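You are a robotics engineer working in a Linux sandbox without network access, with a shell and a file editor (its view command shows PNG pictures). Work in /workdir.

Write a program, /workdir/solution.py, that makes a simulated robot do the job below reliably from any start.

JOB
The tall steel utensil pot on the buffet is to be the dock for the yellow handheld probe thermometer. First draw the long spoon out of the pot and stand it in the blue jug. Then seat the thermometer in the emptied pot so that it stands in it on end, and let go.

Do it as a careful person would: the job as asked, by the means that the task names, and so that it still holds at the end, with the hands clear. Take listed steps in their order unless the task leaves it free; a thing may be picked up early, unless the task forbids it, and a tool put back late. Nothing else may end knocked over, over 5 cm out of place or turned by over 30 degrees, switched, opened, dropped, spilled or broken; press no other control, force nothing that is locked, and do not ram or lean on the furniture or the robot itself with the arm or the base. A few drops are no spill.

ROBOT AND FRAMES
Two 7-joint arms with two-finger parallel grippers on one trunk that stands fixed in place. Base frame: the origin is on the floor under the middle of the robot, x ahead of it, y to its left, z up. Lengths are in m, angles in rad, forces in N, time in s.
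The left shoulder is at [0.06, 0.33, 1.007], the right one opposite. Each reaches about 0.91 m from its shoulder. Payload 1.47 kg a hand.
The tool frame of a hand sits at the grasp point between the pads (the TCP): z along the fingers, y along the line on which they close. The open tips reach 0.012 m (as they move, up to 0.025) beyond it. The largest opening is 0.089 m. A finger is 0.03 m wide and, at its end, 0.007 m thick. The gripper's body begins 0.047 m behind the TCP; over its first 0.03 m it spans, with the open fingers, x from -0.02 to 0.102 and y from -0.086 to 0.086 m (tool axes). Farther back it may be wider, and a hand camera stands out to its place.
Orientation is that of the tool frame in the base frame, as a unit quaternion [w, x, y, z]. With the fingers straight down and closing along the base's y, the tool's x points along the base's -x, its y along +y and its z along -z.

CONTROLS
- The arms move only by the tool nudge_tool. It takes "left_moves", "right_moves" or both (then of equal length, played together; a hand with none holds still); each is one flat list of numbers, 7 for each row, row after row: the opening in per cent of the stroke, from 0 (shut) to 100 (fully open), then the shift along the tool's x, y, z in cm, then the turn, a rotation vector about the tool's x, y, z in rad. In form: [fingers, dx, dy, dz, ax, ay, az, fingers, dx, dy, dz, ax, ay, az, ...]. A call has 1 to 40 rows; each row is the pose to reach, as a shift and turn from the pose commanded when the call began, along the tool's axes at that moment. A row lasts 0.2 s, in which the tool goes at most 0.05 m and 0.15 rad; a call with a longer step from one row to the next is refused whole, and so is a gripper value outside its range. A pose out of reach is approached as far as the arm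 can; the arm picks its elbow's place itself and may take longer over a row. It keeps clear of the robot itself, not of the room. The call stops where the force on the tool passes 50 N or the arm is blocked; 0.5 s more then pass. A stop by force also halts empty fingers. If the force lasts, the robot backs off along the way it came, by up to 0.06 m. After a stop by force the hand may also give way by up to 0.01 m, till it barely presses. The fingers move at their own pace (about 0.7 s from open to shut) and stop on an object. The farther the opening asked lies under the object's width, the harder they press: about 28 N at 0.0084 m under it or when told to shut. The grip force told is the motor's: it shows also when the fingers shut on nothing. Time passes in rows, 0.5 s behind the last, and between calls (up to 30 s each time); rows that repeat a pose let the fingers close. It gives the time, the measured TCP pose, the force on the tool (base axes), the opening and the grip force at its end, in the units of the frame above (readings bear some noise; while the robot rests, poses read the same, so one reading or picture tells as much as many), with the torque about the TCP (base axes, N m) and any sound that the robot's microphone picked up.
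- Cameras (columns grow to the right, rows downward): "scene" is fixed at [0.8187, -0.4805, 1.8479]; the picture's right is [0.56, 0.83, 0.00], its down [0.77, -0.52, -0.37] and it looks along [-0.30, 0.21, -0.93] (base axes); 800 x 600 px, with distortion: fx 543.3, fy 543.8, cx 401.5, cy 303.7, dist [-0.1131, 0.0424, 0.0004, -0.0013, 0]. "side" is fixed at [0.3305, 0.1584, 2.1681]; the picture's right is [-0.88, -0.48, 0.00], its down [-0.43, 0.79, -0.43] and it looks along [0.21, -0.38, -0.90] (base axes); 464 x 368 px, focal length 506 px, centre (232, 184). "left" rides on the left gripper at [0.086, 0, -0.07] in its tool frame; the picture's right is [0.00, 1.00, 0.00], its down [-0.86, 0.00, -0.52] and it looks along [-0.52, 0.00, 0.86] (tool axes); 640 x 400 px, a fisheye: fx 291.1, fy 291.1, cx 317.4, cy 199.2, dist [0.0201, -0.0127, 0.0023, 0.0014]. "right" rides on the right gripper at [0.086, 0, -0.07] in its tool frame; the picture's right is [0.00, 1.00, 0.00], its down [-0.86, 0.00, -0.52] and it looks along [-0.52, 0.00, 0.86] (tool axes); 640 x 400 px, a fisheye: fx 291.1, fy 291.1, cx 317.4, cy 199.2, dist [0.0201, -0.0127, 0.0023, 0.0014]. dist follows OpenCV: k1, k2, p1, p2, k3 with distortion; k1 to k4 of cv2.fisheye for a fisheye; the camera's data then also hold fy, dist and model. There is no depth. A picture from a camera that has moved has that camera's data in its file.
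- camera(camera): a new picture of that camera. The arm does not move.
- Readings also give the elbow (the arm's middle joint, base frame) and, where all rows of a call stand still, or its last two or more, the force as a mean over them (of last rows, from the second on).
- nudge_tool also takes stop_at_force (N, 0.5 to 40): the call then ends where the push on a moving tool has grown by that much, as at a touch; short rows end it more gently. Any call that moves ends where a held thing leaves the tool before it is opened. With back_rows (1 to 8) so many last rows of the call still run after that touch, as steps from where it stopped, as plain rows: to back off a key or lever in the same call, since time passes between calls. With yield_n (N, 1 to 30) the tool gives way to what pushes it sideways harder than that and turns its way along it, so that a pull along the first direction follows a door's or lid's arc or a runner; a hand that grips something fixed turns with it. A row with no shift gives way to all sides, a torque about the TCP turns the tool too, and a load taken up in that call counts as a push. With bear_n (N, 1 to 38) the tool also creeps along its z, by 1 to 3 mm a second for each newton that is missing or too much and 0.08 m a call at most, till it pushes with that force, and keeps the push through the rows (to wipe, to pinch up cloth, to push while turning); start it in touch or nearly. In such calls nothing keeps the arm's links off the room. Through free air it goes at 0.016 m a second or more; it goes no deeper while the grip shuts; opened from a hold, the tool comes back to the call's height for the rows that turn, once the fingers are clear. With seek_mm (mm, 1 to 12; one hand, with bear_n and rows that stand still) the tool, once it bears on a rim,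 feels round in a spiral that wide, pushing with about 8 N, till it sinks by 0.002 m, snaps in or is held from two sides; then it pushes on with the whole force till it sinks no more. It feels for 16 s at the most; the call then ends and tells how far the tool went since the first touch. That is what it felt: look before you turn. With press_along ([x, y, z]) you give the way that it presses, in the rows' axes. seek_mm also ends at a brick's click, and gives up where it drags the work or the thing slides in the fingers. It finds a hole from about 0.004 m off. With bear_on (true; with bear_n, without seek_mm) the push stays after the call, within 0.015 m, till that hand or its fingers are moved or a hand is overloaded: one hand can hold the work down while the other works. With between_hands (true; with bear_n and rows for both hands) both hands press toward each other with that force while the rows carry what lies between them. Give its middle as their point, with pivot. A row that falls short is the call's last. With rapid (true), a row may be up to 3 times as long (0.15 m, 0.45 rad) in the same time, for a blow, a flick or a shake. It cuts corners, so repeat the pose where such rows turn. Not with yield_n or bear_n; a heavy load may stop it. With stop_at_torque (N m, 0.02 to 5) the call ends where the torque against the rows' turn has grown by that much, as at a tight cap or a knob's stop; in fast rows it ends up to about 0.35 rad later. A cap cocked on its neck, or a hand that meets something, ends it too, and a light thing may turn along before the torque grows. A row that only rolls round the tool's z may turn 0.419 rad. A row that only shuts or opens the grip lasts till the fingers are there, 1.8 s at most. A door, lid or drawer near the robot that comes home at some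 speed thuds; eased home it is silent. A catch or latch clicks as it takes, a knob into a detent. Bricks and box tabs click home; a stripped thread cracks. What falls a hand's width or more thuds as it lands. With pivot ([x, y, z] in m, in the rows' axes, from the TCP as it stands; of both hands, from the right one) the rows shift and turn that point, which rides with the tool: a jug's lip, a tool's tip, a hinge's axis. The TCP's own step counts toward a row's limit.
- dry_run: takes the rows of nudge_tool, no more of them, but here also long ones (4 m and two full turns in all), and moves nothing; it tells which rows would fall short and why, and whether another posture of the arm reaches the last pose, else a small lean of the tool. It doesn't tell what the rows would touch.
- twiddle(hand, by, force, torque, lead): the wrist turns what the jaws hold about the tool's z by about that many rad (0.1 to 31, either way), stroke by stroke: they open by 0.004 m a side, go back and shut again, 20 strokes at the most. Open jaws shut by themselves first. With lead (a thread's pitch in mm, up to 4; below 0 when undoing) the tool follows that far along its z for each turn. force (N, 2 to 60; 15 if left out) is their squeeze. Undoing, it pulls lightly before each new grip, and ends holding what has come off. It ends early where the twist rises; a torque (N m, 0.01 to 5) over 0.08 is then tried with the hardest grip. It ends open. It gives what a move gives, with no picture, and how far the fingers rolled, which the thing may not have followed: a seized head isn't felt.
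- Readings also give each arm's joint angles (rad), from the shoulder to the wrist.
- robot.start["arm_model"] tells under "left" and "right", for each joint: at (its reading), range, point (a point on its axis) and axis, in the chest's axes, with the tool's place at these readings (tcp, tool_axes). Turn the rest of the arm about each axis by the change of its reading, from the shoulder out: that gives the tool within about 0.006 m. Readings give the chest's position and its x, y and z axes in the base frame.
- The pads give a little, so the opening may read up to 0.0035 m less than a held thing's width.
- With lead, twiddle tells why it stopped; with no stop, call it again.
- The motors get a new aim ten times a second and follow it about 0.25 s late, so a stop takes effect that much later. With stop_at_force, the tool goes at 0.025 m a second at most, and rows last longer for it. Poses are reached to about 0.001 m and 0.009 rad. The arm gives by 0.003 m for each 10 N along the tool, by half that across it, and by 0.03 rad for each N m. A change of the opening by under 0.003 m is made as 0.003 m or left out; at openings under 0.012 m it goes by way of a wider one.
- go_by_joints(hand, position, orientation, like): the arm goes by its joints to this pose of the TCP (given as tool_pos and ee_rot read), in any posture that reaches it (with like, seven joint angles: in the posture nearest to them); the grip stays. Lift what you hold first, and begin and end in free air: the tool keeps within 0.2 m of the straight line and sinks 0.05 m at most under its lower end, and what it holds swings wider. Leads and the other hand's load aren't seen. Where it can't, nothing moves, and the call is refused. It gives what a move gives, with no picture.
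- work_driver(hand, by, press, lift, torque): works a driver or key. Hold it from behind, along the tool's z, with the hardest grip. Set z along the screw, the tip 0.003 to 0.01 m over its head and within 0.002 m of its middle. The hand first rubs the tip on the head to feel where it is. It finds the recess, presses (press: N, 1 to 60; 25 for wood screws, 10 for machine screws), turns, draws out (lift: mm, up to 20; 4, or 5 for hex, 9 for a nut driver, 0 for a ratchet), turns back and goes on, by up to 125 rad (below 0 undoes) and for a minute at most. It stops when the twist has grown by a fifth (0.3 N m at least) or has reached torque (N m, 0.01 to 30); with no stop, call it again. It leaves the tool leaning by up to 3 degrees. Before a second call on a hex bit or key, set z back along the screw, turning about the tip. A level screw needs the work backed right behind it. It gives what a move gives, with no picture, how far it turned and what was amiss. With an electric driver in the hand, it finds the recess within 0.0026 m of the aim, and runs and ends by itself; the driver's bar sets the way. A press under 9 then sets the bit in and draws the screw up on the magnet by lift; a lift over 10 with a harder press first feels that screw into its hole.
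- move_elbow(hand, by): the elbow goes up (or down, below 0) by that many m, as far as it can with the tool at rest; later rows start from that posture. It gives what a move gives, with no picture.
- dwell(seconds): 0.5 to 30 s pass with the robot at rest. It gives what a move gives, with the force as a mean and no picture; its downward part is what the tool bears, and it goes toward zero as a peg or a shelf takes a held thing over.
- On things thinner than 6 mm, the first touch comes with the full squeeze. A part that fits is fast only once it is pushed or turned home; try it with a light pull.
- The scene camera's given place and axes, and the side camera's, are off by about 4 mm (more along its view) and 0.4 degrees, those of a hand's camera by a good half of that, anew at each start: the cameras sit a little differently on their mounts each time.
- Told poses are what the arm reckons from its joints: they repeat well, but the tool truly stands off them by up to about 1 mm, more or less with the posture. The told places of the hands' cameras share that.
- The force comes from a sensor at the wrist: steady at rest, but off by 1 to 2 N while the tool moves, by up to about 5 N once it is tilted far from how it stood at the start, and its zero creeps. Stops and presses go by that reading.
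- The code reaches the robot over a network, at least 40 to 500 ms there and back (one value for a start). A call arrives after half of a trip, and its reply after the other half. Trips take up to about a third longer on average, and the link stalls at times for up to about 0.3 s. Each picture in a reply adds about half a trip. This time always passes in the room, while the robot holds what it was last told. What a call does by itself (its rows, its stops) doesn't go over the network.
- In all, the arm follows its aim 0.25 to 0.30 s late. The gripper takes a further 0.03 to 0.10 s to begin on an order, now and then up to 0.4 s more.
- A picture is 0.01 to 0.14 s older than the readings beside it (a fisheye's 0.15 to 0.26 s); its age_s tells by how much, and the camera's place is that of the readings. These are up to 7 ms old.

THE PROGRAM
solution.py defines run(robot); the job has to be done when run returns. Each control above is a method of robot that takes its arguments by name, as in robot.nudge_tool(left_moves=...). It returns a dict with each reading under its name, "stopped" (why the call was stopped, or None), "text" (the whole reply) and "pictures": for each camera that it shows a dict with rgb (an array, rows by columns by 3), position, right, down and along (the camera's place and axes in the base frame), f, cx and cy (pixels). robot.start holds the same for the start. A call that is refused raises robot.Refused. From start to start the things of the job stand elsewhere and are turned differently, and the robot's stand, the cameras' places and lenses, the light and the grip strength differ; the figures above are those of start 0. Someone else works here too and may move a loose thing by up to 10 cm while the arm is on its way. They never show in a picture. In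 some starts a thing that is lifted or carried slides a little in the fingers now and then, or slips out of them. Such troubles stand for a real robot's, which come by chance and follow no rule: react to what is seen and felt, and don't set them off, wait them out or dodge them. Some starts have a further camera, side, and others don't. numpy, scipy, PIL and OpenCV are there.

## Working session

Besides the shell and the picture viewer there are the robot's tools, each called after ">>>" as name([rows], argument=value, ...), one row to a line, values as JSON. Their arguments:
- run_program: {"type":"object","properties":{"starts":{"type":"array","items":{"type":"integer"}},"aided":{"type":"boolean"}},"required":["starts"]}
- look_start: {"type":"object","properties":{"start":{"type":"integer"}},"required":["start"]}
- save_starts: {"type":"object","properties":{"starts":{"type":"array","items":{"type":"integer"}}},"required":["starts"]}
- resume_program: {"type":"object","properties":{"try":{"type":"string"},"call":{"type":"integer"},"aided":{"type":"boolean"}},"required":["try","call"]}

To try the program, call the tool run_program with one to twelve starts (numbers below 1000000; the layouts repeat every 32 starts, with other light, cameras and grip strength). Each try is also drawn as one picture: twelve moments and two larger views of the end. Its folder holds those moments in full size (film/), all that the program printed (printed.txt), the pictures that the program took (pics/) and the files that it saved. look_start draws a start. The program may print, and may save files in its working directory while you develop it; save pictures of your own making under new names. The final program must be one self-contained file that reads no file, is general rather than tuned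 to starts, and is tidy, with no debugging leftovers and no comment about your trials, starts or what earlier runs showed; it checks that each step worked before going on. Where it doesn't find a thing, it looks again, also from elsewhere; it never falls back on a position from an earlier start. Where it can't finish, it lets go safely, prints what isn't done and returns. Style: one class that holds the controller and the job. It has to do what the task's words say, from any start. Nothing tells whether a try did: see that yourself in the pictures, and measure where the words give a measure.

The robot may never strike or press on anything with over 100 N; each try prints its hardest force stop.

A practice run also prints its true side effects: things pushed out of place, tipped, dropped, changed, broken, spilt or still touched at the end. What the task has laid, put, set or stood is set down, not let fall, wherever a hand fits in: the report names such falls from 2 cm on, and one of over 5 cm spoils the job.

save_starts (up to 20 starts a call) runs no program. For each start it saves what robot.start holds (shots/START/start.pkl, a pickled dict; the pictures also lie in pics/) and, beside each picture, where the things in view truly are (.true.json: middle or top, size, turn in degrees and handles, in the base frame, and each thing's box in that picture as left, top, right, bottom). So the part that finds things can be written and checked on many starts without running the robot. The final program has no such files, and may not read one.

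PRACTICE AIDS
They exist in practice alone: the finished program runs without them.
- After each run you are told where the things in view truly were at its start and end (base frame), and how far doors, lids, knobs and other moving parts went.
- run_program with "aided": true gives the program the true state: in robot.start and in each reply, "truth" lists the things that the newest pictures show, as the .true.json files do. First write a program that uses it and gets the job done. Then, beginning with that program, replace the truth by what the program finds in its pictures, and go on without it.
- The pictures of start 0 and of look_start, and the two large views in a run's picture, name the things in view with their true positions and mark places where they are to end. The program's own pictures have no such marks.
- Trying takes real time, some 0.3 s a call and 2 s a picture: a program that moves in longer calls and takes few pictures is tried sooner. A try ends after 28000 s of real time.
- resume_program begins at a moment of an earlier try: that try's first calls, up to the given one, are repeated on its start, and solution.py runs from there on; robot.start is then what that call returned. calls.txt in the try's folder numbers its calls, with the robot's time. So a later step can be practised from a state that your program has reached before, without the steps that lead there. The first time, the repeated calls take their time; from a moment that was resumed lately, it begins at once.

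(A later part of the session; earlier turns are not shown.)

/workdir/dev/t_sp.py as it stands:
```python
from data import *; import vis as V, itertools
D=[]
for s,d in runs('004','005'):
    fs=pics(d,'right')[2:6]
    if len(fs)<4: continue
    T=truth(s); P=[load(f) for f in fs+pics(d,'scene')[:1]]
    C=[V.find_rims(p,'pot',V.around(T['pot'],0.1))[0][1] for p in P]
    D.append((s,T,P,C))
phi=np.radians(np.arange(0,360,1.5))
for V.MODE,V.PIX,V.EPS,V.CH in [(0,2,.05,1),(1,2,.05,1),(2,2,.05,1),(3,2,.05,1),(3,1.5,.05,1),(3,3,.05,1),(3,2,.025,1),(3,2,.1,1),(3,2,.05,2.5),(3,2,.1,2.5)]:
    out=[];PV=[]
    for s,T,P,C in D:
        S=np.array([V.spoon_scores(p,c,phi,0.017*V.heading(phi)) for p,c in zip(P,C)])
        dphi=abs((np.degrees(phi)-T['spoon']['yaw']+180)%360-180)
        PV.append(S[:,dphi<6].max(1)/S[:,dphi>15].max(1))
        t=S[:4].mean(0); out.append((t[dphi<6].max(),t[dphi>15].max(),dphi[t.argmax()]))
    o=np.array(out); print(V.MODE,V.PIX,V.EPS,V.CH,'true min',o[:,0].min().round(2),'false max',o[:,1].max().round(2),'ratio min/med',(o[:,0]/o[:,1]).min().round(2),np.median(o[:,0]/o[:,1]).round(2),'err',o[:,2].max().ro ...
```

View /workdir/dev/a.png

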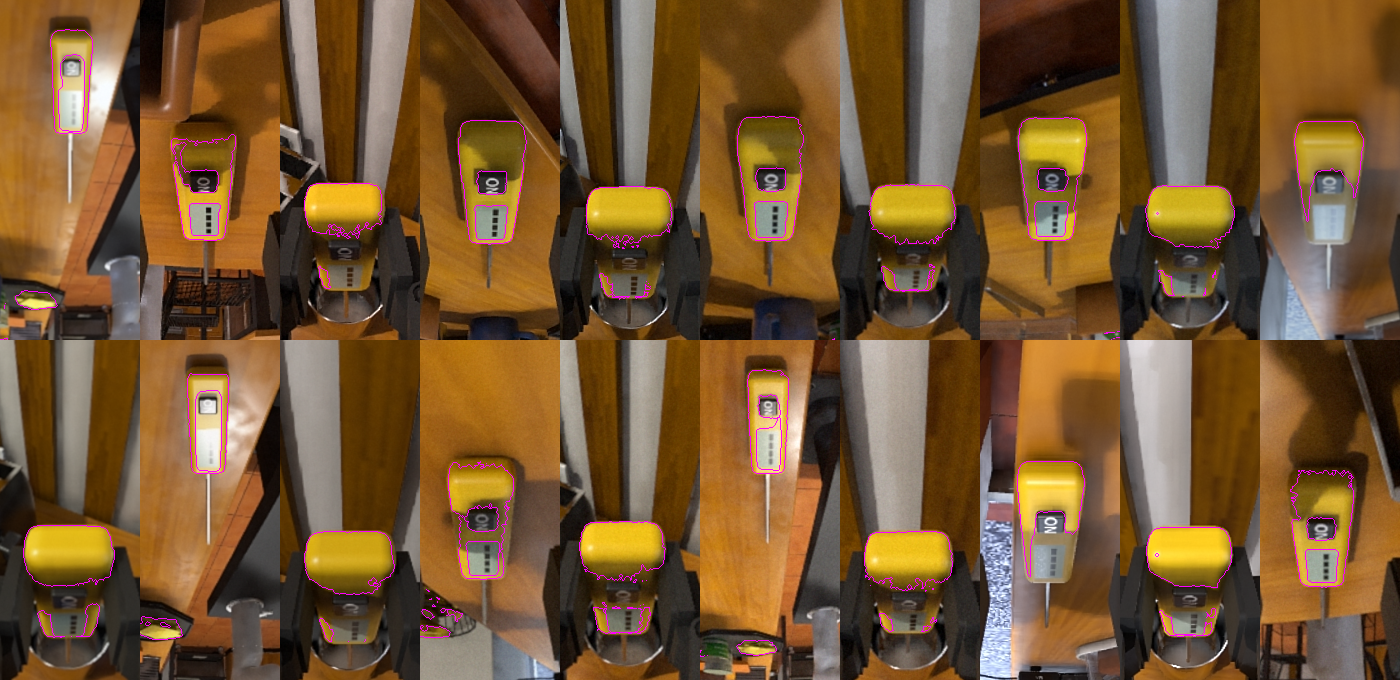

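```bash
cd /workdir && ls -la . dev runs shots | head -120 && cat dev/vis.py
```

```text
.:
total 40
drwxr-xr-x  7 agent agent 4096 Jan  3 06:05 .
drwxr-xr-x 22 root  root  4096 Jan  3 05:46 ..
drwxr-xr-x  2 agent agent 4096 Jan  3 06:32 dev
drwxr-xr-x  2 agent agent 4096 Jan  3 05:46 pics
drwxr-xr-x 19 agent agent 4096 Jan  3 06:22 runs
drwxr-xr-x 21 agent agent 4096 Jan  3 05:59 shots
-rw-r--r--  1 agent agent 8289 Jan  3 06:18 solution.py
drwxr-xr-x  3 agent agent 4096 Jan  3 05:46 start0

dev:
total 14232
drwxr-xr-x 2 agent agent    4096 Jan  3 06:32 .
drwxr-xr-x 7 agent agent    4096 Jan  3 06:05 ..
-rw-r--r-- 1 agent agent 1563773 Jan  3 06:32 a.png
-rw-r--r-- 1 agent agent    8289 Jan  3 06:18 aided1.py
-rw-r--r-- 1 agent agent  835813 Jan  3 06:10 b.png
-rw-r--r-- 1 agent agent    2073 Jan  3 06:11 base.py
-rw-r--r-- 1 agent agent    1834 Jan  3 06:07 cam.py
-rw-r--r-- 1 agent agent    1199 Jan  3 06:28 data.py
-rw-r--r-- 1 agent agent 2854064 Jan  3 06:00 m1.png
-rw-r--r-- 1 agent agent 2967446 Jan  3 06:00 m2.png
-rw-r--r-- 1 agent agent 3128809 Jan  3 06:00 m3.png
-rw-r--r-- 1 agent agent 3148042 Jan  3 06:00 m4.png
-rw-r--r-- 1 agent agent     622 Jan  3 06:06 mont.py
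-rw-r--r-- 1 agent agent     880 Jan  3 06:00 summ.py
-rw-r--r-- 1 agent agent    1078 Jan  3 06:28 t_rim.py
-rw-r--r-- 1 agent agent    1090 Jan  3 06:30 t_sp.py
-rw-r--r-- 1 agent agent     990 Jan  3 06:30 t_sp2.py
-rw-r--r-- 1 agent agent    1297 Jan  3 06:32 t_th.py
-rw-r--r-- 1 agent agent    7113 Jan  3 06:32 vis.py

runs:
total 76
drwxr-xr-x 19 agent agent 4096 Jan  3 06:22 .
drwxr-xr-x  7 agent agent 4096 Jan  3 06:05 ..
drwxr-xr-x  4 agent agent 4096 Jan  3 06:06 002_start0
drwxr-xr-x  4 agent agent 4096 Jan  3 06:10 003_start0
drwxr-xr-x  4 agent agent 4096 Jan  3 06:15 004_start0
drwxr-xr-x  4 agent agent 4096 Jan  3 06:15 004_start3
drwxr-xr-x  4 agent agent 4096 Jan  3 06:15 004_start4
drwxr-xr-x  4 agent agent 4096 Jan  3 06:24 005_start1
drwxr-xr-x  4 agent agent 4096 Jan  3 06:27 005_start10
drwxr-xr-x  4 agent agent 4096 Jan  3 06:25 005_start11
drwxr-xr-x  4 agent agent 4096 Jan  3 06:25 005_start12
drwxr-xr-x  4 agent agent 4096 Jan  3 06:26 005_start13
drwxr-xr-x  4 agent agent 4096 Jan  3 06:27 005_start14
drwxr-xr-x  4 agent agent 4096 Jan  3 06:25 005_start15
drwxr-xr-x  4 agent agent 4096 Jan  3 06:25 005_start2
drwxr-xr-x  4 agent agent 4096 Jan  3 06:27 005_start5
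drwxr-xr-x  4 agent agent 4096 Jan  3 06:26 005_start6
drwxr-xr-x  4 agent agent 4096 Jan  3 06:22 005_start7
drwxr-xr-x  4 agent agent 4096 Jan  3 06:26 005_start8

shots:
total 84
drwxr-xr-x 21 agent agent 4096 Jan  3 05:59 .
drwxr-xr-x  7 agent agent 4096 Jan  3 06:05 ..
drwxr-xr-x  3 agent agent 4096 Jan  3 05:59 0
drwxr-xr-x  3 agent agent 4096 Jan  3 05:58 1
drwxr-xr-x  3 agent agent 4096 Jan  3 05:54 10
drwxr-xr-x  3 agent agent 4096 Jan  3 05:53 11
drwxr-xr-x  3 agent agent 4096 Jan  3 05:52 12
drwxr-xr-x  3 agent agent 4096 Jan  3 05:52 13
drwxr-xr-x  3 agent agent 4096 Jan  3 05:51 14
drwxr-xr-x  3 agent agent 4096 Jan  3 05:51 15
drwxr-xr-x  3 agent agent 4096 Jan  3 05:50 16
drwxr-xr-x  3 agent agent 4096 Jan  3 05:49 17
drwxr-xr-x  3 agent agent 4096 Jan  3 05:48 18
drwxr-xr-x  3 agent agent 4096 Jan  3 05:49 19
drwxr-xr-x  3 agent agent 4096 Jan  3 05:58 2
drwxr-xr-x  3 agent agent 4096 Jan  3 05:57 3
drwxr-xr-x  3 agent agent 4096 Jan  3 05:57 4
drwxr-xr-x  3 agent agent 4096 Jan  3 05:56 5
drwxr-xr-x  3 agent agent 4096 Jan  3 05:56 6
drwxr-xr-x  3 agent agent 4096 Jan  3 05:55 7
drwxr-xr-x  3 agent agent 4096 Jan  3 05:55 8
import cv2
import numpy as np
from scipy.optimize import least_squares
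from scipy.spatial.transform import Rotation

UP = np.array([0.0, 0.0, 1.0])
TOP = 0.900
AREA = (0.15, 1.00, -0.85, 0.35)
RIM_Z = {"pot": TOP + 0.160, "jug": TOP + 0.150}
RIM_R = {"pot": 0.0500, "jug": 0.0475}

def unit(v):
    return v / np.linalg.norm(v, axis=-1, keepdims=True)

def heading(angle):
    angle = np.asarray(angle, float)
    return np.stack([np.cos(angle), np.sin(angle), 0 * angle], -1)

def project(pic, points):
    """Pixels of base-frame points; what the lens cannot see lands far outside the picture."""
    axes = np.array([pic["right"], pic["down"], pic["along"]], float)
    x, y, z = np.moveaxis((np.asarray(points, float) - pic["position"]) @ axes.T, -1, 0)
    k = np.asarray(pic.get("dist", np.zeros(5)), float)
    r = np.hypot(x, y) + 1e-12
    t = np.arctan2(r, z)
    if pic.get("model") == "fisheye":
        gain = t * np.polyval([k[3], k[2], k[1], k[0], 1], t * t) / r
        u, v, seen = x * gain, y * gain, t < 1.06
    else:
        x, y = x / np.maximum(z, 1e-3), y / np.maximum(z, 1e-3)
        s = x * x + y * y
        gain = np.polyval([k[4], k[1], k[0], 1], s)
        u = x * gain + 2 * k[2] * x * y + k[3] * (s + 2 * x * x)
        v = y * gain + 2 * k[3] * x * y + k[2] * (s + 2 * y * y)
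        seen = t < 1.0
    pixels = np.stack([u * pic["f"] + pic["cx"], v * pic.get("fy", pic["f"]) + pic["cy"]], -1)
    return np.where(seen[..., None], pixels, -1000.0)

def in_view(pic, points, margin=2):
    pixels = project(pic, points)
    return np.all((pixels >= margin) & (pixels < np.array(pic["rgb"].shape[1::-1]) - margin), -1)

def sample(pic, image, points):
    """Values of an image of this picture at a two-dimensional array of points."""
    return cv2.remap(image, project(pic, points).astype(np.float32), None, cv2.INTER_LINEAR)

def level(area, z, step):
    """A level grid of points: rows along the base's x, columns along its y."""
    x, y = np.meshgrid(np.arange(area[0], area[1], step), np.arange(area[2], area[3], step), indexing="ij")
    return np.stack([x, y, np.full_like(x, z)], -1)

def around(point, half):
    return point[0] - half, point[0] + half, point[1] - half, point[1] + half

def smooth(pic, sigma=0.8):
    return cv2.GaussianBlur(np.asarray(pic["rgb"], np.float32) / 255, (0, 0), sigma)

def find_rims(pic, name, area):
    """Likely centres of a vessel's rim, best first, as (score, point)."""
    step, radius = 0.002, RIM_R[name]
    grid = level(area, RIM_Z[name], step)
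    plan = sample(pic, smooth(pic), grid)
    seen = cv2.erode(in_view(pic, grid).astype(np.uint8), np.ones((3, 3), np.uint8))
    tone = np.sqrt(plan)
    gx, gy = cv2.Sobel(tone, -1, 0, 1) / 8, cv2.Sobel(tone, -1, 1, 0) / 8
    xx, yy, xy = (gx * gx).sum(-1), (gy * gy).sum(-1), (gx * gy).sum(-1)
    weight = seen / (xx + yy + 0.015 ** 2)
    dx, dy = np.mgrid[-30:31, -30:31] * step
    r, angle = np.hypot(dx, dy), np.arctan2(dy, dx)
    ring = np.exp(-0.5 * ((r - radius) / 0.002) ** 2)
    ring /= ring.sum()
    disc = (r < radius) / (r < radius).sum()

    def mean(field, kernel):
        return cv2.filter2D(field.astype(np.float32), -1, kernel, borderType=cv2.BORDER_CONSTANT)

    score = mean((xx - yy) * weight, ring * np.cos(2 * angle)) + mean(2 * xy * weight, ring * np.sin(2 * angle))
    red, blue = plan[..., 0], plan[..., 2]
    blueness = mean(blue > 1.45 * red + 0.02, ring)
    if name == "jug":
        kind = np.clip(blueness / 0.4, 0, 1)
    else:
        kind = np.clip(1.5 - blueness / 0.25, 0, 1) * np.clip(mean(plan.max(-1) < 0.45, disc) / 0.5, 0, 1)
    score *= kind
    peaks = np.argwhere((score == cv2.dilate(score, np.ones((31, 31), np.uint8))) & (score > 0.1))
    found = []
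    for i, j in peaks:
        near = np.s_[max(i - 2, 0):i + 3, max(j - 2, 0):j + 3]
        w = np.maximum(score[near] - 0.85 * score[i, j], 0)
        found.append((float(score[i, j]), np.tensordot(w, grid[near], 2) / w.sum()))
    return sorted(found, key=lambda f: -f[0])

def rod_evidence(pic, image, starts, ends, half_width, count):
    """How much each of `count` stretches of each segment stands out from both its sides (0 to 1)."""
    along = np.linspace(0, 1, count)[:, None]
    points = starts[:, None] + along * (ends - starts)[:, None]
    sight = points - pic["position"]
    across = unit(np.cross((ends - starts)[:, None], sight))
    pixel = np.linalg.norm(sight, axis=-1, keepdims=True) / pic["f"]
    step = across * (np.reshape(half_width(across[:, 0]), (-1, 1, 1)) + PIX * pixel)
    middle, left, right = (sample(pic, image, points + k * step) for k in (0, -1, 1))
    a, b = middle - left, middle - right
    if MODE==0: ridge = np.sqrt(np.maximum((a * b).sum(-1), 0))
    elif MODE==1: ridge = np.minimum(np.linalg.norm(a,axis=-1),np.linalg.norm(b,axis=-1))
    elif MODE==2: ridge = np.maximum(np.linalg.norm(a+b,axis=-1)/2-0.5*np.linalg.norm(a-b,axis=-1),0)
    else:
        r = np.sign(a) * np.minimum(abs(a),abs(b))*(a*b>0)
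        r = cv2.blur(r,(5,1)); ridge=np.linalg.norm(r,axis=-1)
    return ridge / (ridge + EPS)
MODE=0;PIX=2.0;EPS=0.05
def tone(pic):
    t=np.sqrt(smooth(pic,0.7)); m=t.mean(-1,keepdims=True); return m+CH*(t-m)
CH=1.0
def spoon_scores(pic,centre,phi,foot,name='pot'):
    rim=centre+(RIM_R[name]-0.0075)*heading(phi)
    foot=foot+centre; foot[:,2]=TOP+0.004
    ax=unit(rim-foot); wide=heading(phi)
    hw=lambda c: 0.0045*abs((c*wide).sum(-1))+0.0014*abs(np.cross(c,wide)[:,2])
    return rod_evidence(pic,tone(pic),foot+0.07*ax,foot+0.232*ax,hw,40).mean(1)

def colours(pic):
    """Masks of the picture: the bare wooden top, and what is yellow."""
    hsv = cv2.cvtColor(smooth(pic), cv2.COLOR_RGB2HSV)
    h, s, v = np.moveaxis(hsv, -1, 0)
    wood = (h > 26) & (h < 40) & (s > 0.6) & (v > 0.3)
    hue = np.median(h[wood]) if wood.any() else 32.0
    bare = (h > hue - 5.5) & (h < hue + 8) & (s > 0.45) & (v > 0.08)
    yellow = (h > hue + 8) & (h < hue + 35) & (s > 0.42) & (v > 0.15)
    return bare.astype(np.float32), yellow.astype(np.float32), hue

def outline(pic, centre, axis):
    sight = centre - pic["position"]
    far = np.linalg.norm(sight)
    side = unit(np.cross(axis, sight))
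    lengthwise = unit(np.cross(sight, side))
    a, b = np.mgrid[-0.11:0.11:0.0005, -0.06:0.06:0.0005]
    points = centre + a[..., None] * lengthwise + b[..., None] * side
    mask = (sample(pic, colours(pic)[1], points) > 0.5).astype(np.uint8)
    mask = cv2.morphologyEx(mask, cv2.MORPH_OPEN, np.ones((3, 3), np.uint8))
    labels = cv2.connectedComponents(cv2.dilate(mask, np.ones((7, 7), np.uint8)))[1] * mask
    votes = np.bincount(labels[(abs(a) < 0.05) & (abs(b) < 0.025)])[1:]
    if not votes.any(): return None
    blob = labels == 1 + votes.argmax()
    ways = heading(np.arange(32) * np.pi / 16)[:, :2]
    extent = (np.column_stack([a[blob], b[blob]]) @ ways.T).max(0)
    return unit(ways @ [lengthwise, side] - extent[:, None] * sight / far ** 2)

def misfit(pic, normals, centre, axes, half, rho):
    return normals @ (centre - pic["position"]) + abs(normals @ axes) @ (half - rho) + rho
```

```bash
cd /workdir && cat dev/aided1.py; cat dev/data.py; cat dev/mont.py
```

```text
import numpy as np, pickle, time
from scipy.spatial.transform import Rotation as Rot
np.set_printoptions(precision=4,suppress=True)
UP=np.array([0,0,1.])
import builtins
def print(*a):
    with open('log.txt','a') as f: builtins.print(*a,file=f)
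def R_of(q): return Rot.from_quat([q[1],q[2],q[3],q[0]]).as_matrix()
def q_of(R):
    q=Rot.from_matrix(R).as_quat(); return [float(q[3]),float(q[0]),float(q[1]),float(q[2])]
def hd(a): return np.array([np.cos(a),np.sin(a),0])
def frame(az,p):
    h=hd(az);u=UP
    z=h*np.sin(p)-u*np.cos(p); x=h*np.cos(p)+u*np.sin(p)
    return np.column_stack([x,np.cross(z,x),z])
def lean(az,t): return Rot.from_rotvec(np.cross(UP,hd(az))*t).as_matrix()
def wrap(a): return (a+np.pi)%(2*np.pi)-np.pi
class C:
    def __init__(s,r): s.r=r; s.last=r.start; s.T={}; s.tr(r.start)
    def tr(s,r):
        t=r.get('truth') or []
        if isinstance(t,dict): t=t['things']
        for x in t: s.T[x['name']]=x
        return [x['name'] for x in t]
    def pic(s,cam,show=None):
        r=s.r.camera(camera=cam); n=s.tr(r)
        if show: print('  TRUTH',cam,{k:v for k,v in s.T[show].items() if k not in('box','size')} if show in n else None)
    def pose(s,h): return np.array(s.last[h+'_tool_pos']),R_of(s.last[h+'_ee_rot'])
    def rows(s,h,p,R,g,v=0.04):
        p0,R0=s.pose(h); d=R0.T@(np.array(p)-p0); w=Rot.from_matrix(R0.T@R).as_rotvec()
        n=int(min(40,max(1,np.ceil(np.linalg.norm(d)/v),np.ceil(np.linalg.norm(w)/0.13))))
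        return [float(v) for i in range(1,n+1) for v in [g,*(d*100*i/n),*(w*i/n)]]
    def say(s,tag,h='right'):
        l=s.last; print(tag,l['stopped'],l['time_s'],l[h+'_tool_pos'],'q',l[h+'_joint angles'],'F',l[h+'_ft_force'],l[h+'_ft_torque'],'gap',l[h+'_finger_gap'],l[h+'_grasp_force'],'elb',l[h+'_elbow'][2])
    def move(s,h,p,R,g=100,v=0.04,tag='move',**k):
        s.last=s.r.nudge_tool(**{h+'_moves':s.rows(h,p,R,g,v)},**k); s.say(tag,h)
        if 'sound' in s.last['text'] or 'heard' in s.last['text']: print('SOUND',s.last['text'][-300:])
        if g==0 and (s.last['right_finger_gap']<0.001 or (s.last['stopped'] and tag!='touch')):
            print('LOST',s.last['text']); s.pic('right','long spoon'); s.dwell(2); p,R=s.pose('right'); p[2]=1.3; s.move(h,p,R); s.pic('right','probe thermometer'); s.move(h,[0.4,-0.3,1.3],R); s.pic('right','long spoon'); s.pic('scene','long spoon'); raise StopIteration
    def grip(s,g):
        s.last=s.r.nudge_tool(right_moves=[g,0,0,0,0,0,0]*2); s.say('grip')
    def dwell(s,t=1):
        s.last=s.r.dwell(seconds=t); print('dwell',s.last['right_ft_force'],s.last['right_ft_torque'],s.last['right_finger_gap'])
SH=np.array([0.06,-0.33,1.007])
rad=np.radians
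def heading(p): return np.arctan2(p[1]-SH[1],p[0]-SH[0])
def wrist(p,R): return p-0.247*R[:,2]-0.076*R[:,0]
def reach(p,R): return np.linalg.norm(wrist(p,R)-SH)
def swing(c,p,R):
    w=np.array(p)-0.247*R[:,2]; h=heading(w); az=np.arctan2(R[0,1],-R[1,1])
    c.last=c.r.go_by_joints(hand='right',position=[float(x) for x in p],orientation=q_of(R),like=[h,-0.3,0,1.6,0,1.3,float(np.clip(wrap(h-az),-2.7,2.7))]); c.say('swing')
def run(robot):
    try: run2(robot)
    except StopIteration: pass
def run2(robot):
    c=C(robot); T=c.T
    p,R=c.pose('left'); c.move('left',[0.30,0.22,1.3],R)
    p,R=c.pose('right'); c.move('right',[0.34,-0.3,1.28],R)
    swing(c,[0.5,-0.25,1.3],frame(0,0.7)); c.pic('scene'); c.pic('right')
    pot=np.array(T['utensil pot'].get('top',T['utensil pot'].get('centre'))); pot[2]=1.06
    h=heading(pot); f=hd(h); l=hd(h+np.pi/2)
    for a,b,z,p in [(-.12,0,.15,55),(-.06,.08,.11,55),(0,0,.13,55),(-.06,-.08,.11,55)]:
        c.move('right',pot+a*f+b*l+z*UP,frame(h,rad(p)),tag='view'); c.pic('right','long spoon')
    s=T['long spoon']; y=rad(s['yaw']); L=lean(y,rad(s['tilt'])); ax=L@UP
    g=np.array(s['centre'])+ax*(0.1175-0.028)
    best=None
    for p in rad([55,60,65,70]):
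      for az in h+rad(np.arange(-40,61,5)):
        R=L@frame(az,p); R2=frame(az,p)
        r=max(reach(g,R),reach(pot+UP*.235,R2))
        mis=abs(wrap(2*(az-y))/2)
        cost=mis+0.4*abs(az-h)+40*max(0,r-0.62)+p
        if best is None or cost<best[0]: best=(cost,az,p,mis,r)
    _,az,p,mis,r=best; print('plan',np.degrees([az-h,p,mis]),r)
    R=L@frame(az,p); tcp=g-0.008*R[:,2]
    c.move('right',tcp-0.07*R[:,2]+0.03*UP,R,50); c.move('right',tcp-0.05*R[:,2],R,50); c.pic('right','long spoon')
    c.move('right',tcp,R,50,stop_at_force=4); c.pic('right'); c.dwell(); print(c.last['right_mean force'])
    c.grip(0); c.pic('right','long spoon')
    c.move('right',tcp+0.02*UP-0.003*hd(y),R,0,v=0.01); c.dwell(); print(c.last['right_mean force'])
    R2=frame(az,p); 
    c.move('right',pot+UP*.08-0.008*R2[:,2],R2,0,v=0.015)
    c.move('right',pot+UP*.235-0.008*R2[:,2],R2,0,v=0.025); c.pic('right','long spoon'); c.pic('scene','long spoon'); c.pic('left')
    jug=np.array(T['spare jug']['top']) if 'spare jug' in T else np.array(T['enamel jug']['centre'])+0.023*hd(rad(T['enamel jug']['yaw'])); jug[2]=1.05
    for az in heading(jug)+rad(np.arange(0,100,5)):
        R3=frame(az,p)
        if np.linalg.norm((wrist(jug,R3)-SH)[:2])>0.28: break
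    c.move('right',jug+UP*.245-0.008*R3[:,2],R3,0,v=0.025); c.pic('right','long spoon'); c.pic('scene','long spoon'); c.pic('left')
    c.move('right',jug+UP*.12-0.008*R3[:,2],R3,0,v=0.02)
    L=lean(az,rad(10)); R4=L@R3; foot=jug+0.01*hd(az); foot[2]=0.905
    tcp=foot+L@UP*0.207-0.008*R4[:,2]
    c.move('right',tcp+0.02*UP,R4,0,v=0.015)
    c.move('right',tcp-0.01*UP,R4,0,v=0.002,stop_at_force=2,tag='touch'); c.pic('right','long spoon')
    c.grip(40); c.move('right',c.pose('right')[0]-0.06*R4[:,2],R4,40,v=0.02); c.pic('right','long spoon')
    c.move('right',c.pose('right')[0]+0.1*UP,R4,100)
    c.pic('scene','probe thermometer')
    t=T['probe thermometer']; y=rad(t['yaw']); d=hd(y); g=np.array(t['centre'])-d*(0.11-0.028)
    tilt=rad(20); R=frame(y+np.pi,-tilt); tip=g.copy(); tip[2]=0.9075; tcp=tip-0.024*R[:,2]
    swing(c,tcp+0.28*UP,R); c.pic('right')
    c.move('right',tcp+0.15*UP,R,100); c.pic('right','probe thermometer')
    t=T['probe thermometer']; y=rad(t['yaw']); d=hd(y); g=np.array(t['centre'])-d*(0.11-0.028)
    R=frame(y+np.pi,-tilt); tip=g.copy(); tip[2]=0.9075; tcp=tip-0.024*R[:,2]
    c.move('right',tcp+0.04*UP,R,62,v=0.02); c.pic('right','probe thermometer')
    if np.linalg.norm(np.array(T['probe thermometer']['centre'])-t['centre'])>0.003:
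        print('MOVED thermometer'); c.move('right',tcp+0.2*UP,R,62,v=0.03); c.pic('right'); c.pic('scene')
        t=T['probe thermometer']; y=rad(t['yaw']); d=hd(y); g=np.array(t['centre'])-d*(0.11-0.028)
        R=frame(y+np.pi,-tilt); tip=g.copy(); tip[2]=0.9075; tcp=tip-0.024*R[:,2]
        c.move('right',tcp+0.15*UP,R,62); c.pic('right'); c.move('right',tcp+0.04*UP,R,62,v=0.02); c.pic('right','probe thermometer')
    c.move('right',tcp,R,62,stop_at_force=4); c.dwell(); print(c.last['right_mean force']); c.grip(0); c.pic('right','probe thermometer')
    c.move('right',tcp+0.26*UP,R,0,v=0.02); c.dwell(); print(c.last['right_mean force']); c.pic('right','probe thermometer')
    az=h+rad(10); a0=heading(tcp)-c.last['right_joint angles'][6]; a0+=wrap(y+np.pi-a0)
    mid=SH+0.42*hd(h-0.2); mid[2]=1.22
    for k in (0.5,1): c.move('right',mid,frame(a0+(az-a0)*k,-tilt),0,v=0.025,tag='yaw')
    R2=frame(az,np.pi/2-tilt); hang=0.192
    def at(tipp,L): return tipp+L@UP*hang-0.0225*(L@R2)[:,2]
    I=np.eye(3)
    c.move('right',at(pot+0.035*UP,I)-0.05*hd(az),R2,0,v=0.025,tag='up'); c.pic('right','probe thermometer'); c.pic('scene','probe thermometer'); c.pic('left')
    pot=np.array(T['utensil pot'].get('top',T['utensil pot'].get('centre'))); pot[2]=1.06
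    c.move('right',at(pot+0.03*UP,I),R2,0,v=0.025)
    c.move('right',at(pot-0.08*UP,I),R2,0,v=0.02)
    L=lean(az,rad(10)); foot=pot+0.008*hd(az); foot[2]=0.904
    c.move('right',at(foot+0.02*UP,L),L@R2,0,v=0.015)
    c.move('right',at(foot-0.008*UP,L),L@R2,0,v=0.002,stop_at_force=2,tag='touch'); c.pic('right','probe thermometer')
    c.grip(65); c.move('right',c.pose('right')[0]-0.07*(L@R2)[:,2],L@R2,65,v=0.02); c.pic('right','probe thermometer')
    c.move('right',pot-0.15*hd(az)+0.2*UP,frame(az,0.9),100); c.dwell(5); c.pic('right','probe thermometer'); c.pic('scene','long spoon')
import json,glob,os,cv2,numpy as np
np.set_printoptions(precision=3,suppress=True,linewidth=200)
def load(png):
    p=json.load(open(png[:-4]+'.json')); p['rgb']=cv2.imread(png)[...,::-1].copy()
    for k in('position','right','down','along'): p[k]=np.array(p[k])
    p['file']=png.replace('/workdir/',''); return p
def hd(d): return np.array([np.cos(np.radians(d)),np.sin(np.radians(d)),0])
def truth(s):
    T={}
    for f in glob.glob(f'/workdir/shots/{s%32}/pics/*.true.json'):
        for t in json.load(open(f))['things']: T[t['name']]=t
    sp=T['long spoon']
    pot=np.array(T['utensil pot']['top']) if 'utensil pot' in T else np.array(sp['centre'])-0.035*hd(sp['yaw'])
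    jug=np.array(T['spare jug']['top']) if 'spare jug' in T else np.array(T['enamel jug']['centre'])+0.023*hd(T['enamel jug']['yaw'])
    pot[2]=1.06;jug[2]=1.05
    return dict(pot=pot,jug=jug,spoon=sp,th=T['probe thermometer'])
def shots(): return sorted(int(d.split('/')[-2]) for d in glob.glob('/workdir/shots/*/start.pkl'))
def runs(*pre): return [(int(d.split('start')[-1]),d) for p in pre for d in sorted(glob.glob(f'/workdir/runs/{p}_start*'))]
def pics(d,cam): return sorted(glob.glob(f'{d}/pics/*_{cam}.png'))
import cv2,sys,numpy as np
def mont(files,out,cols=2,w=None):
    ims=[cv2.imread(f) if isinstance(f,str) else f for f in files]
    if w: ims=[cv2.resize(i,(w,int(i.shape[0]*w/i.shape[1])),interpolation=cv2.INTER_AREA if w<i.shape[1] else cv2.INTER_CUBIC) for i in ims]
    H=max(i.shape[0] for i in ims);W=max(i.shape[1] for i in ims)
    rows=-(-len(ims)//cols); M=np.zeros((rows*H,cols*W,3),np.uint8)
    for k,i in enumerate(ims): M[k//cols*H:k//cols*H+i.shape[0],k%cols*W:k%cols*W+i.shape[1]]=i
    cv2.imwrite(out,M)
if __name__=='__main__': mont(sys.argv[4:],sys.argv[1],int(sys.argv[2]),int(sys.argv[3]) or None)
```

```bash
cd /workdir && cat dev/t_th.py dev/t_sp2.py dev/t_rim.py; ls runs/005_start2/pics/*.png | xargs -n1 basename | tr '\n' ' '; python3 dev/mont.py dev/a.png 3 640 $(ls runs/005_start2/pics/*_right.png | sed -n '2p;3p;5p;7p;10p;11p;13p;14p;15p;16p;17p;19p')
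```

```text
from data import *; import vis as V, re, ast
from scipy.optimize import least_squares
from scipy.spatial.transform import Rotation as Rot
from mont import mont
D=[];ims=[]
for s,d in runs('005'):
    fs=pics(d,'right')
    if len(fs)<16: continue
    t=truth(s)['th']; ax=hd(t['yaw']); c=np.array(t['centre'])-0.056*ax
    R=Rot.from_euler('z',t['yaw'],degrees=True).as_matrix()
    P=[load(f) for f in fs[13:(15 if s in(1,5,15) else 16)]]
    P=[p for p in P if V.in_view(p,c-0.06*ax,8)]
    D.append((s,c,R,[(p,V.outline(p,c,ax)) for p in P])); print(s,round(V.colours(P[-1])[2],1),end='; ')
    for p in [P[-1]]+([load(fs[-4])] if s not in(1,8) else []):
        b,y,_=V.colours(p); im=p['rgb'][...,::-1].copy(); cs,_=cv2.findContours(y.astype(np.uint8),cv2.RETR_LIST,cv2.CHAIN_APPROX_NONE); cv2.drawContours(im,cs,-1,(255,0,255),1); ims.append(im[20:360,250:390] )
mont(ims,'a.png',10)
def res(x):
    o=[]
    for i,(s,c,R,O) in enumerate(D):
        q=x[4+4*i:8+4*i]; R2=R@Rot.from_euler('z',q[3]).as_matrix()
        for p,n in O: o.append(V.misfit(p,n,c+R@q[:3],R2,x[:3],x[3]))
    return np.concatenate(o)
r=least_squares(res,np.r_[.054,.016,.009,.004,np.zeros(4*len(D))],loss='soft_l1',f_scale=0.001); print('\n',r.x[:4]*1000,'rms',r.fun.std()*1000); print(r.x[4:].reshape(-1,4).T*1000)
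exec(open('t_sp.py').read().split('phi=np')[0])
from mont import mont; import time
V.MODE,V.PIX,V.EPS,V.CH=2,2,.07,1.5
f=np.mgrid[-.04:.041:.008,-.024:.025:.008].reshape(2,-1).T; f=f[np.hypot(*f.T)<0.041]
ph=np.radians(np.arange(0,360,2.)); PH=np.repeat(ph,len(f)); F=np.tile(f,(len(ph),1))
foot=F[:,:1]*V.heading(PH)+F[:,1:]*V.heading(PH+np.pi/2)
rim=0.0425*V.heading(PH); ax=V.unit(rim-foot+[0,0,0.156]); G=foot+ax*0.205
ims=[]
for s,T,P,C in D:
    t0=time.time()
    S=np.array([V.spoon_scores(p,c,PH,foot) for p,c in zip(P[:4],C)])
    g=0.0487*hd(T['spoon']['yaw']); e=np.linalg.norm((G-g)[:,:2],axis=1); o=[]
    for w in ([0,0,1,0],[1,0,2,0],[0,1,2,1],[1,1,3,1]):
        t=np.average(S,0,w); k=t.argmax(); o.append('%.2f/%.2f %4.1f'%(t[e<0.007].max(),t[e>0.022].max(),e[k]*1000))
    print(s,' | '.join(o),round(time.time()-t0,1))
    im=(V.sample(P[2],V.smooth(P[2],.5),V.level(V.around(C[2],.1),1.06,.001))[...,::-1]**.7*255).astype(np.uint8); ims.append(im)
mont(ims,'a.png',7)
from data import *; import vis as V, time
def test(tag,items):
    for name in('pot','jug'):
        R=[]
        for s,f in items:
            p=load(f); T=truth(s)
            if not V.in_view(p,T[name],25): continue
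            c=V.find_rims(p,name,V.AREA)
            good=[x for x in c if np.linalg.norm(x[1]-T[name])<0.03]; bad=[x for x in c if np.linalg.norm(x[1]-T[name])>=0.03]
            g=good[0][0] if good else 0; b=bad[0][0] if bad else 0
            R.append((g,b,np.linalg.norm(good[0][1]-T[name])*1000 if good else np.nan))
            if g<b+0.15: print('   weak',name,p['file'],round(g,2),round(b,2),bad[0][1] if bad else '')
        if R: R=np.array(R); print(tag,name,len(R),'true min/med',R[:,0].min().round(2),np.median(R[:,0]).round(2),'false max',R[:,1].max().round(2),'err med/max',np.nanmedian(R[:,2]).round(1),np.nanmax(R[:,2]).round(1))
for cam in('scene','side'): test(cam,[(s,f) for s in shots() for f in pics(f'/workdir/shots/{s}',cam)])
for k in range(1,6): test(f'hand{k}',[(s,f) for s,d in runs('004','005') for f in pics(d,'right')[k:k+1]])
000_left.png 000_right.png 000_scene.png 000_side.png 005_scene.png 006_right.png 008_right.png 010_right.png 012_right.png 015_right.png 018_right.png 021_right.png 024_right.png 030_right.png 031_scene.png 032_left.png 034_right.png 035_scene.png 036_left.png 041_right.png 044_right.png 046_scene.png 048_right.png 050_right.png 053_right.png 058_right.png 062_right.png 067_right.png 068_scene.png 069_left.png 075_right.png 079_right.png 083_right.png 084_scene.png 
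```

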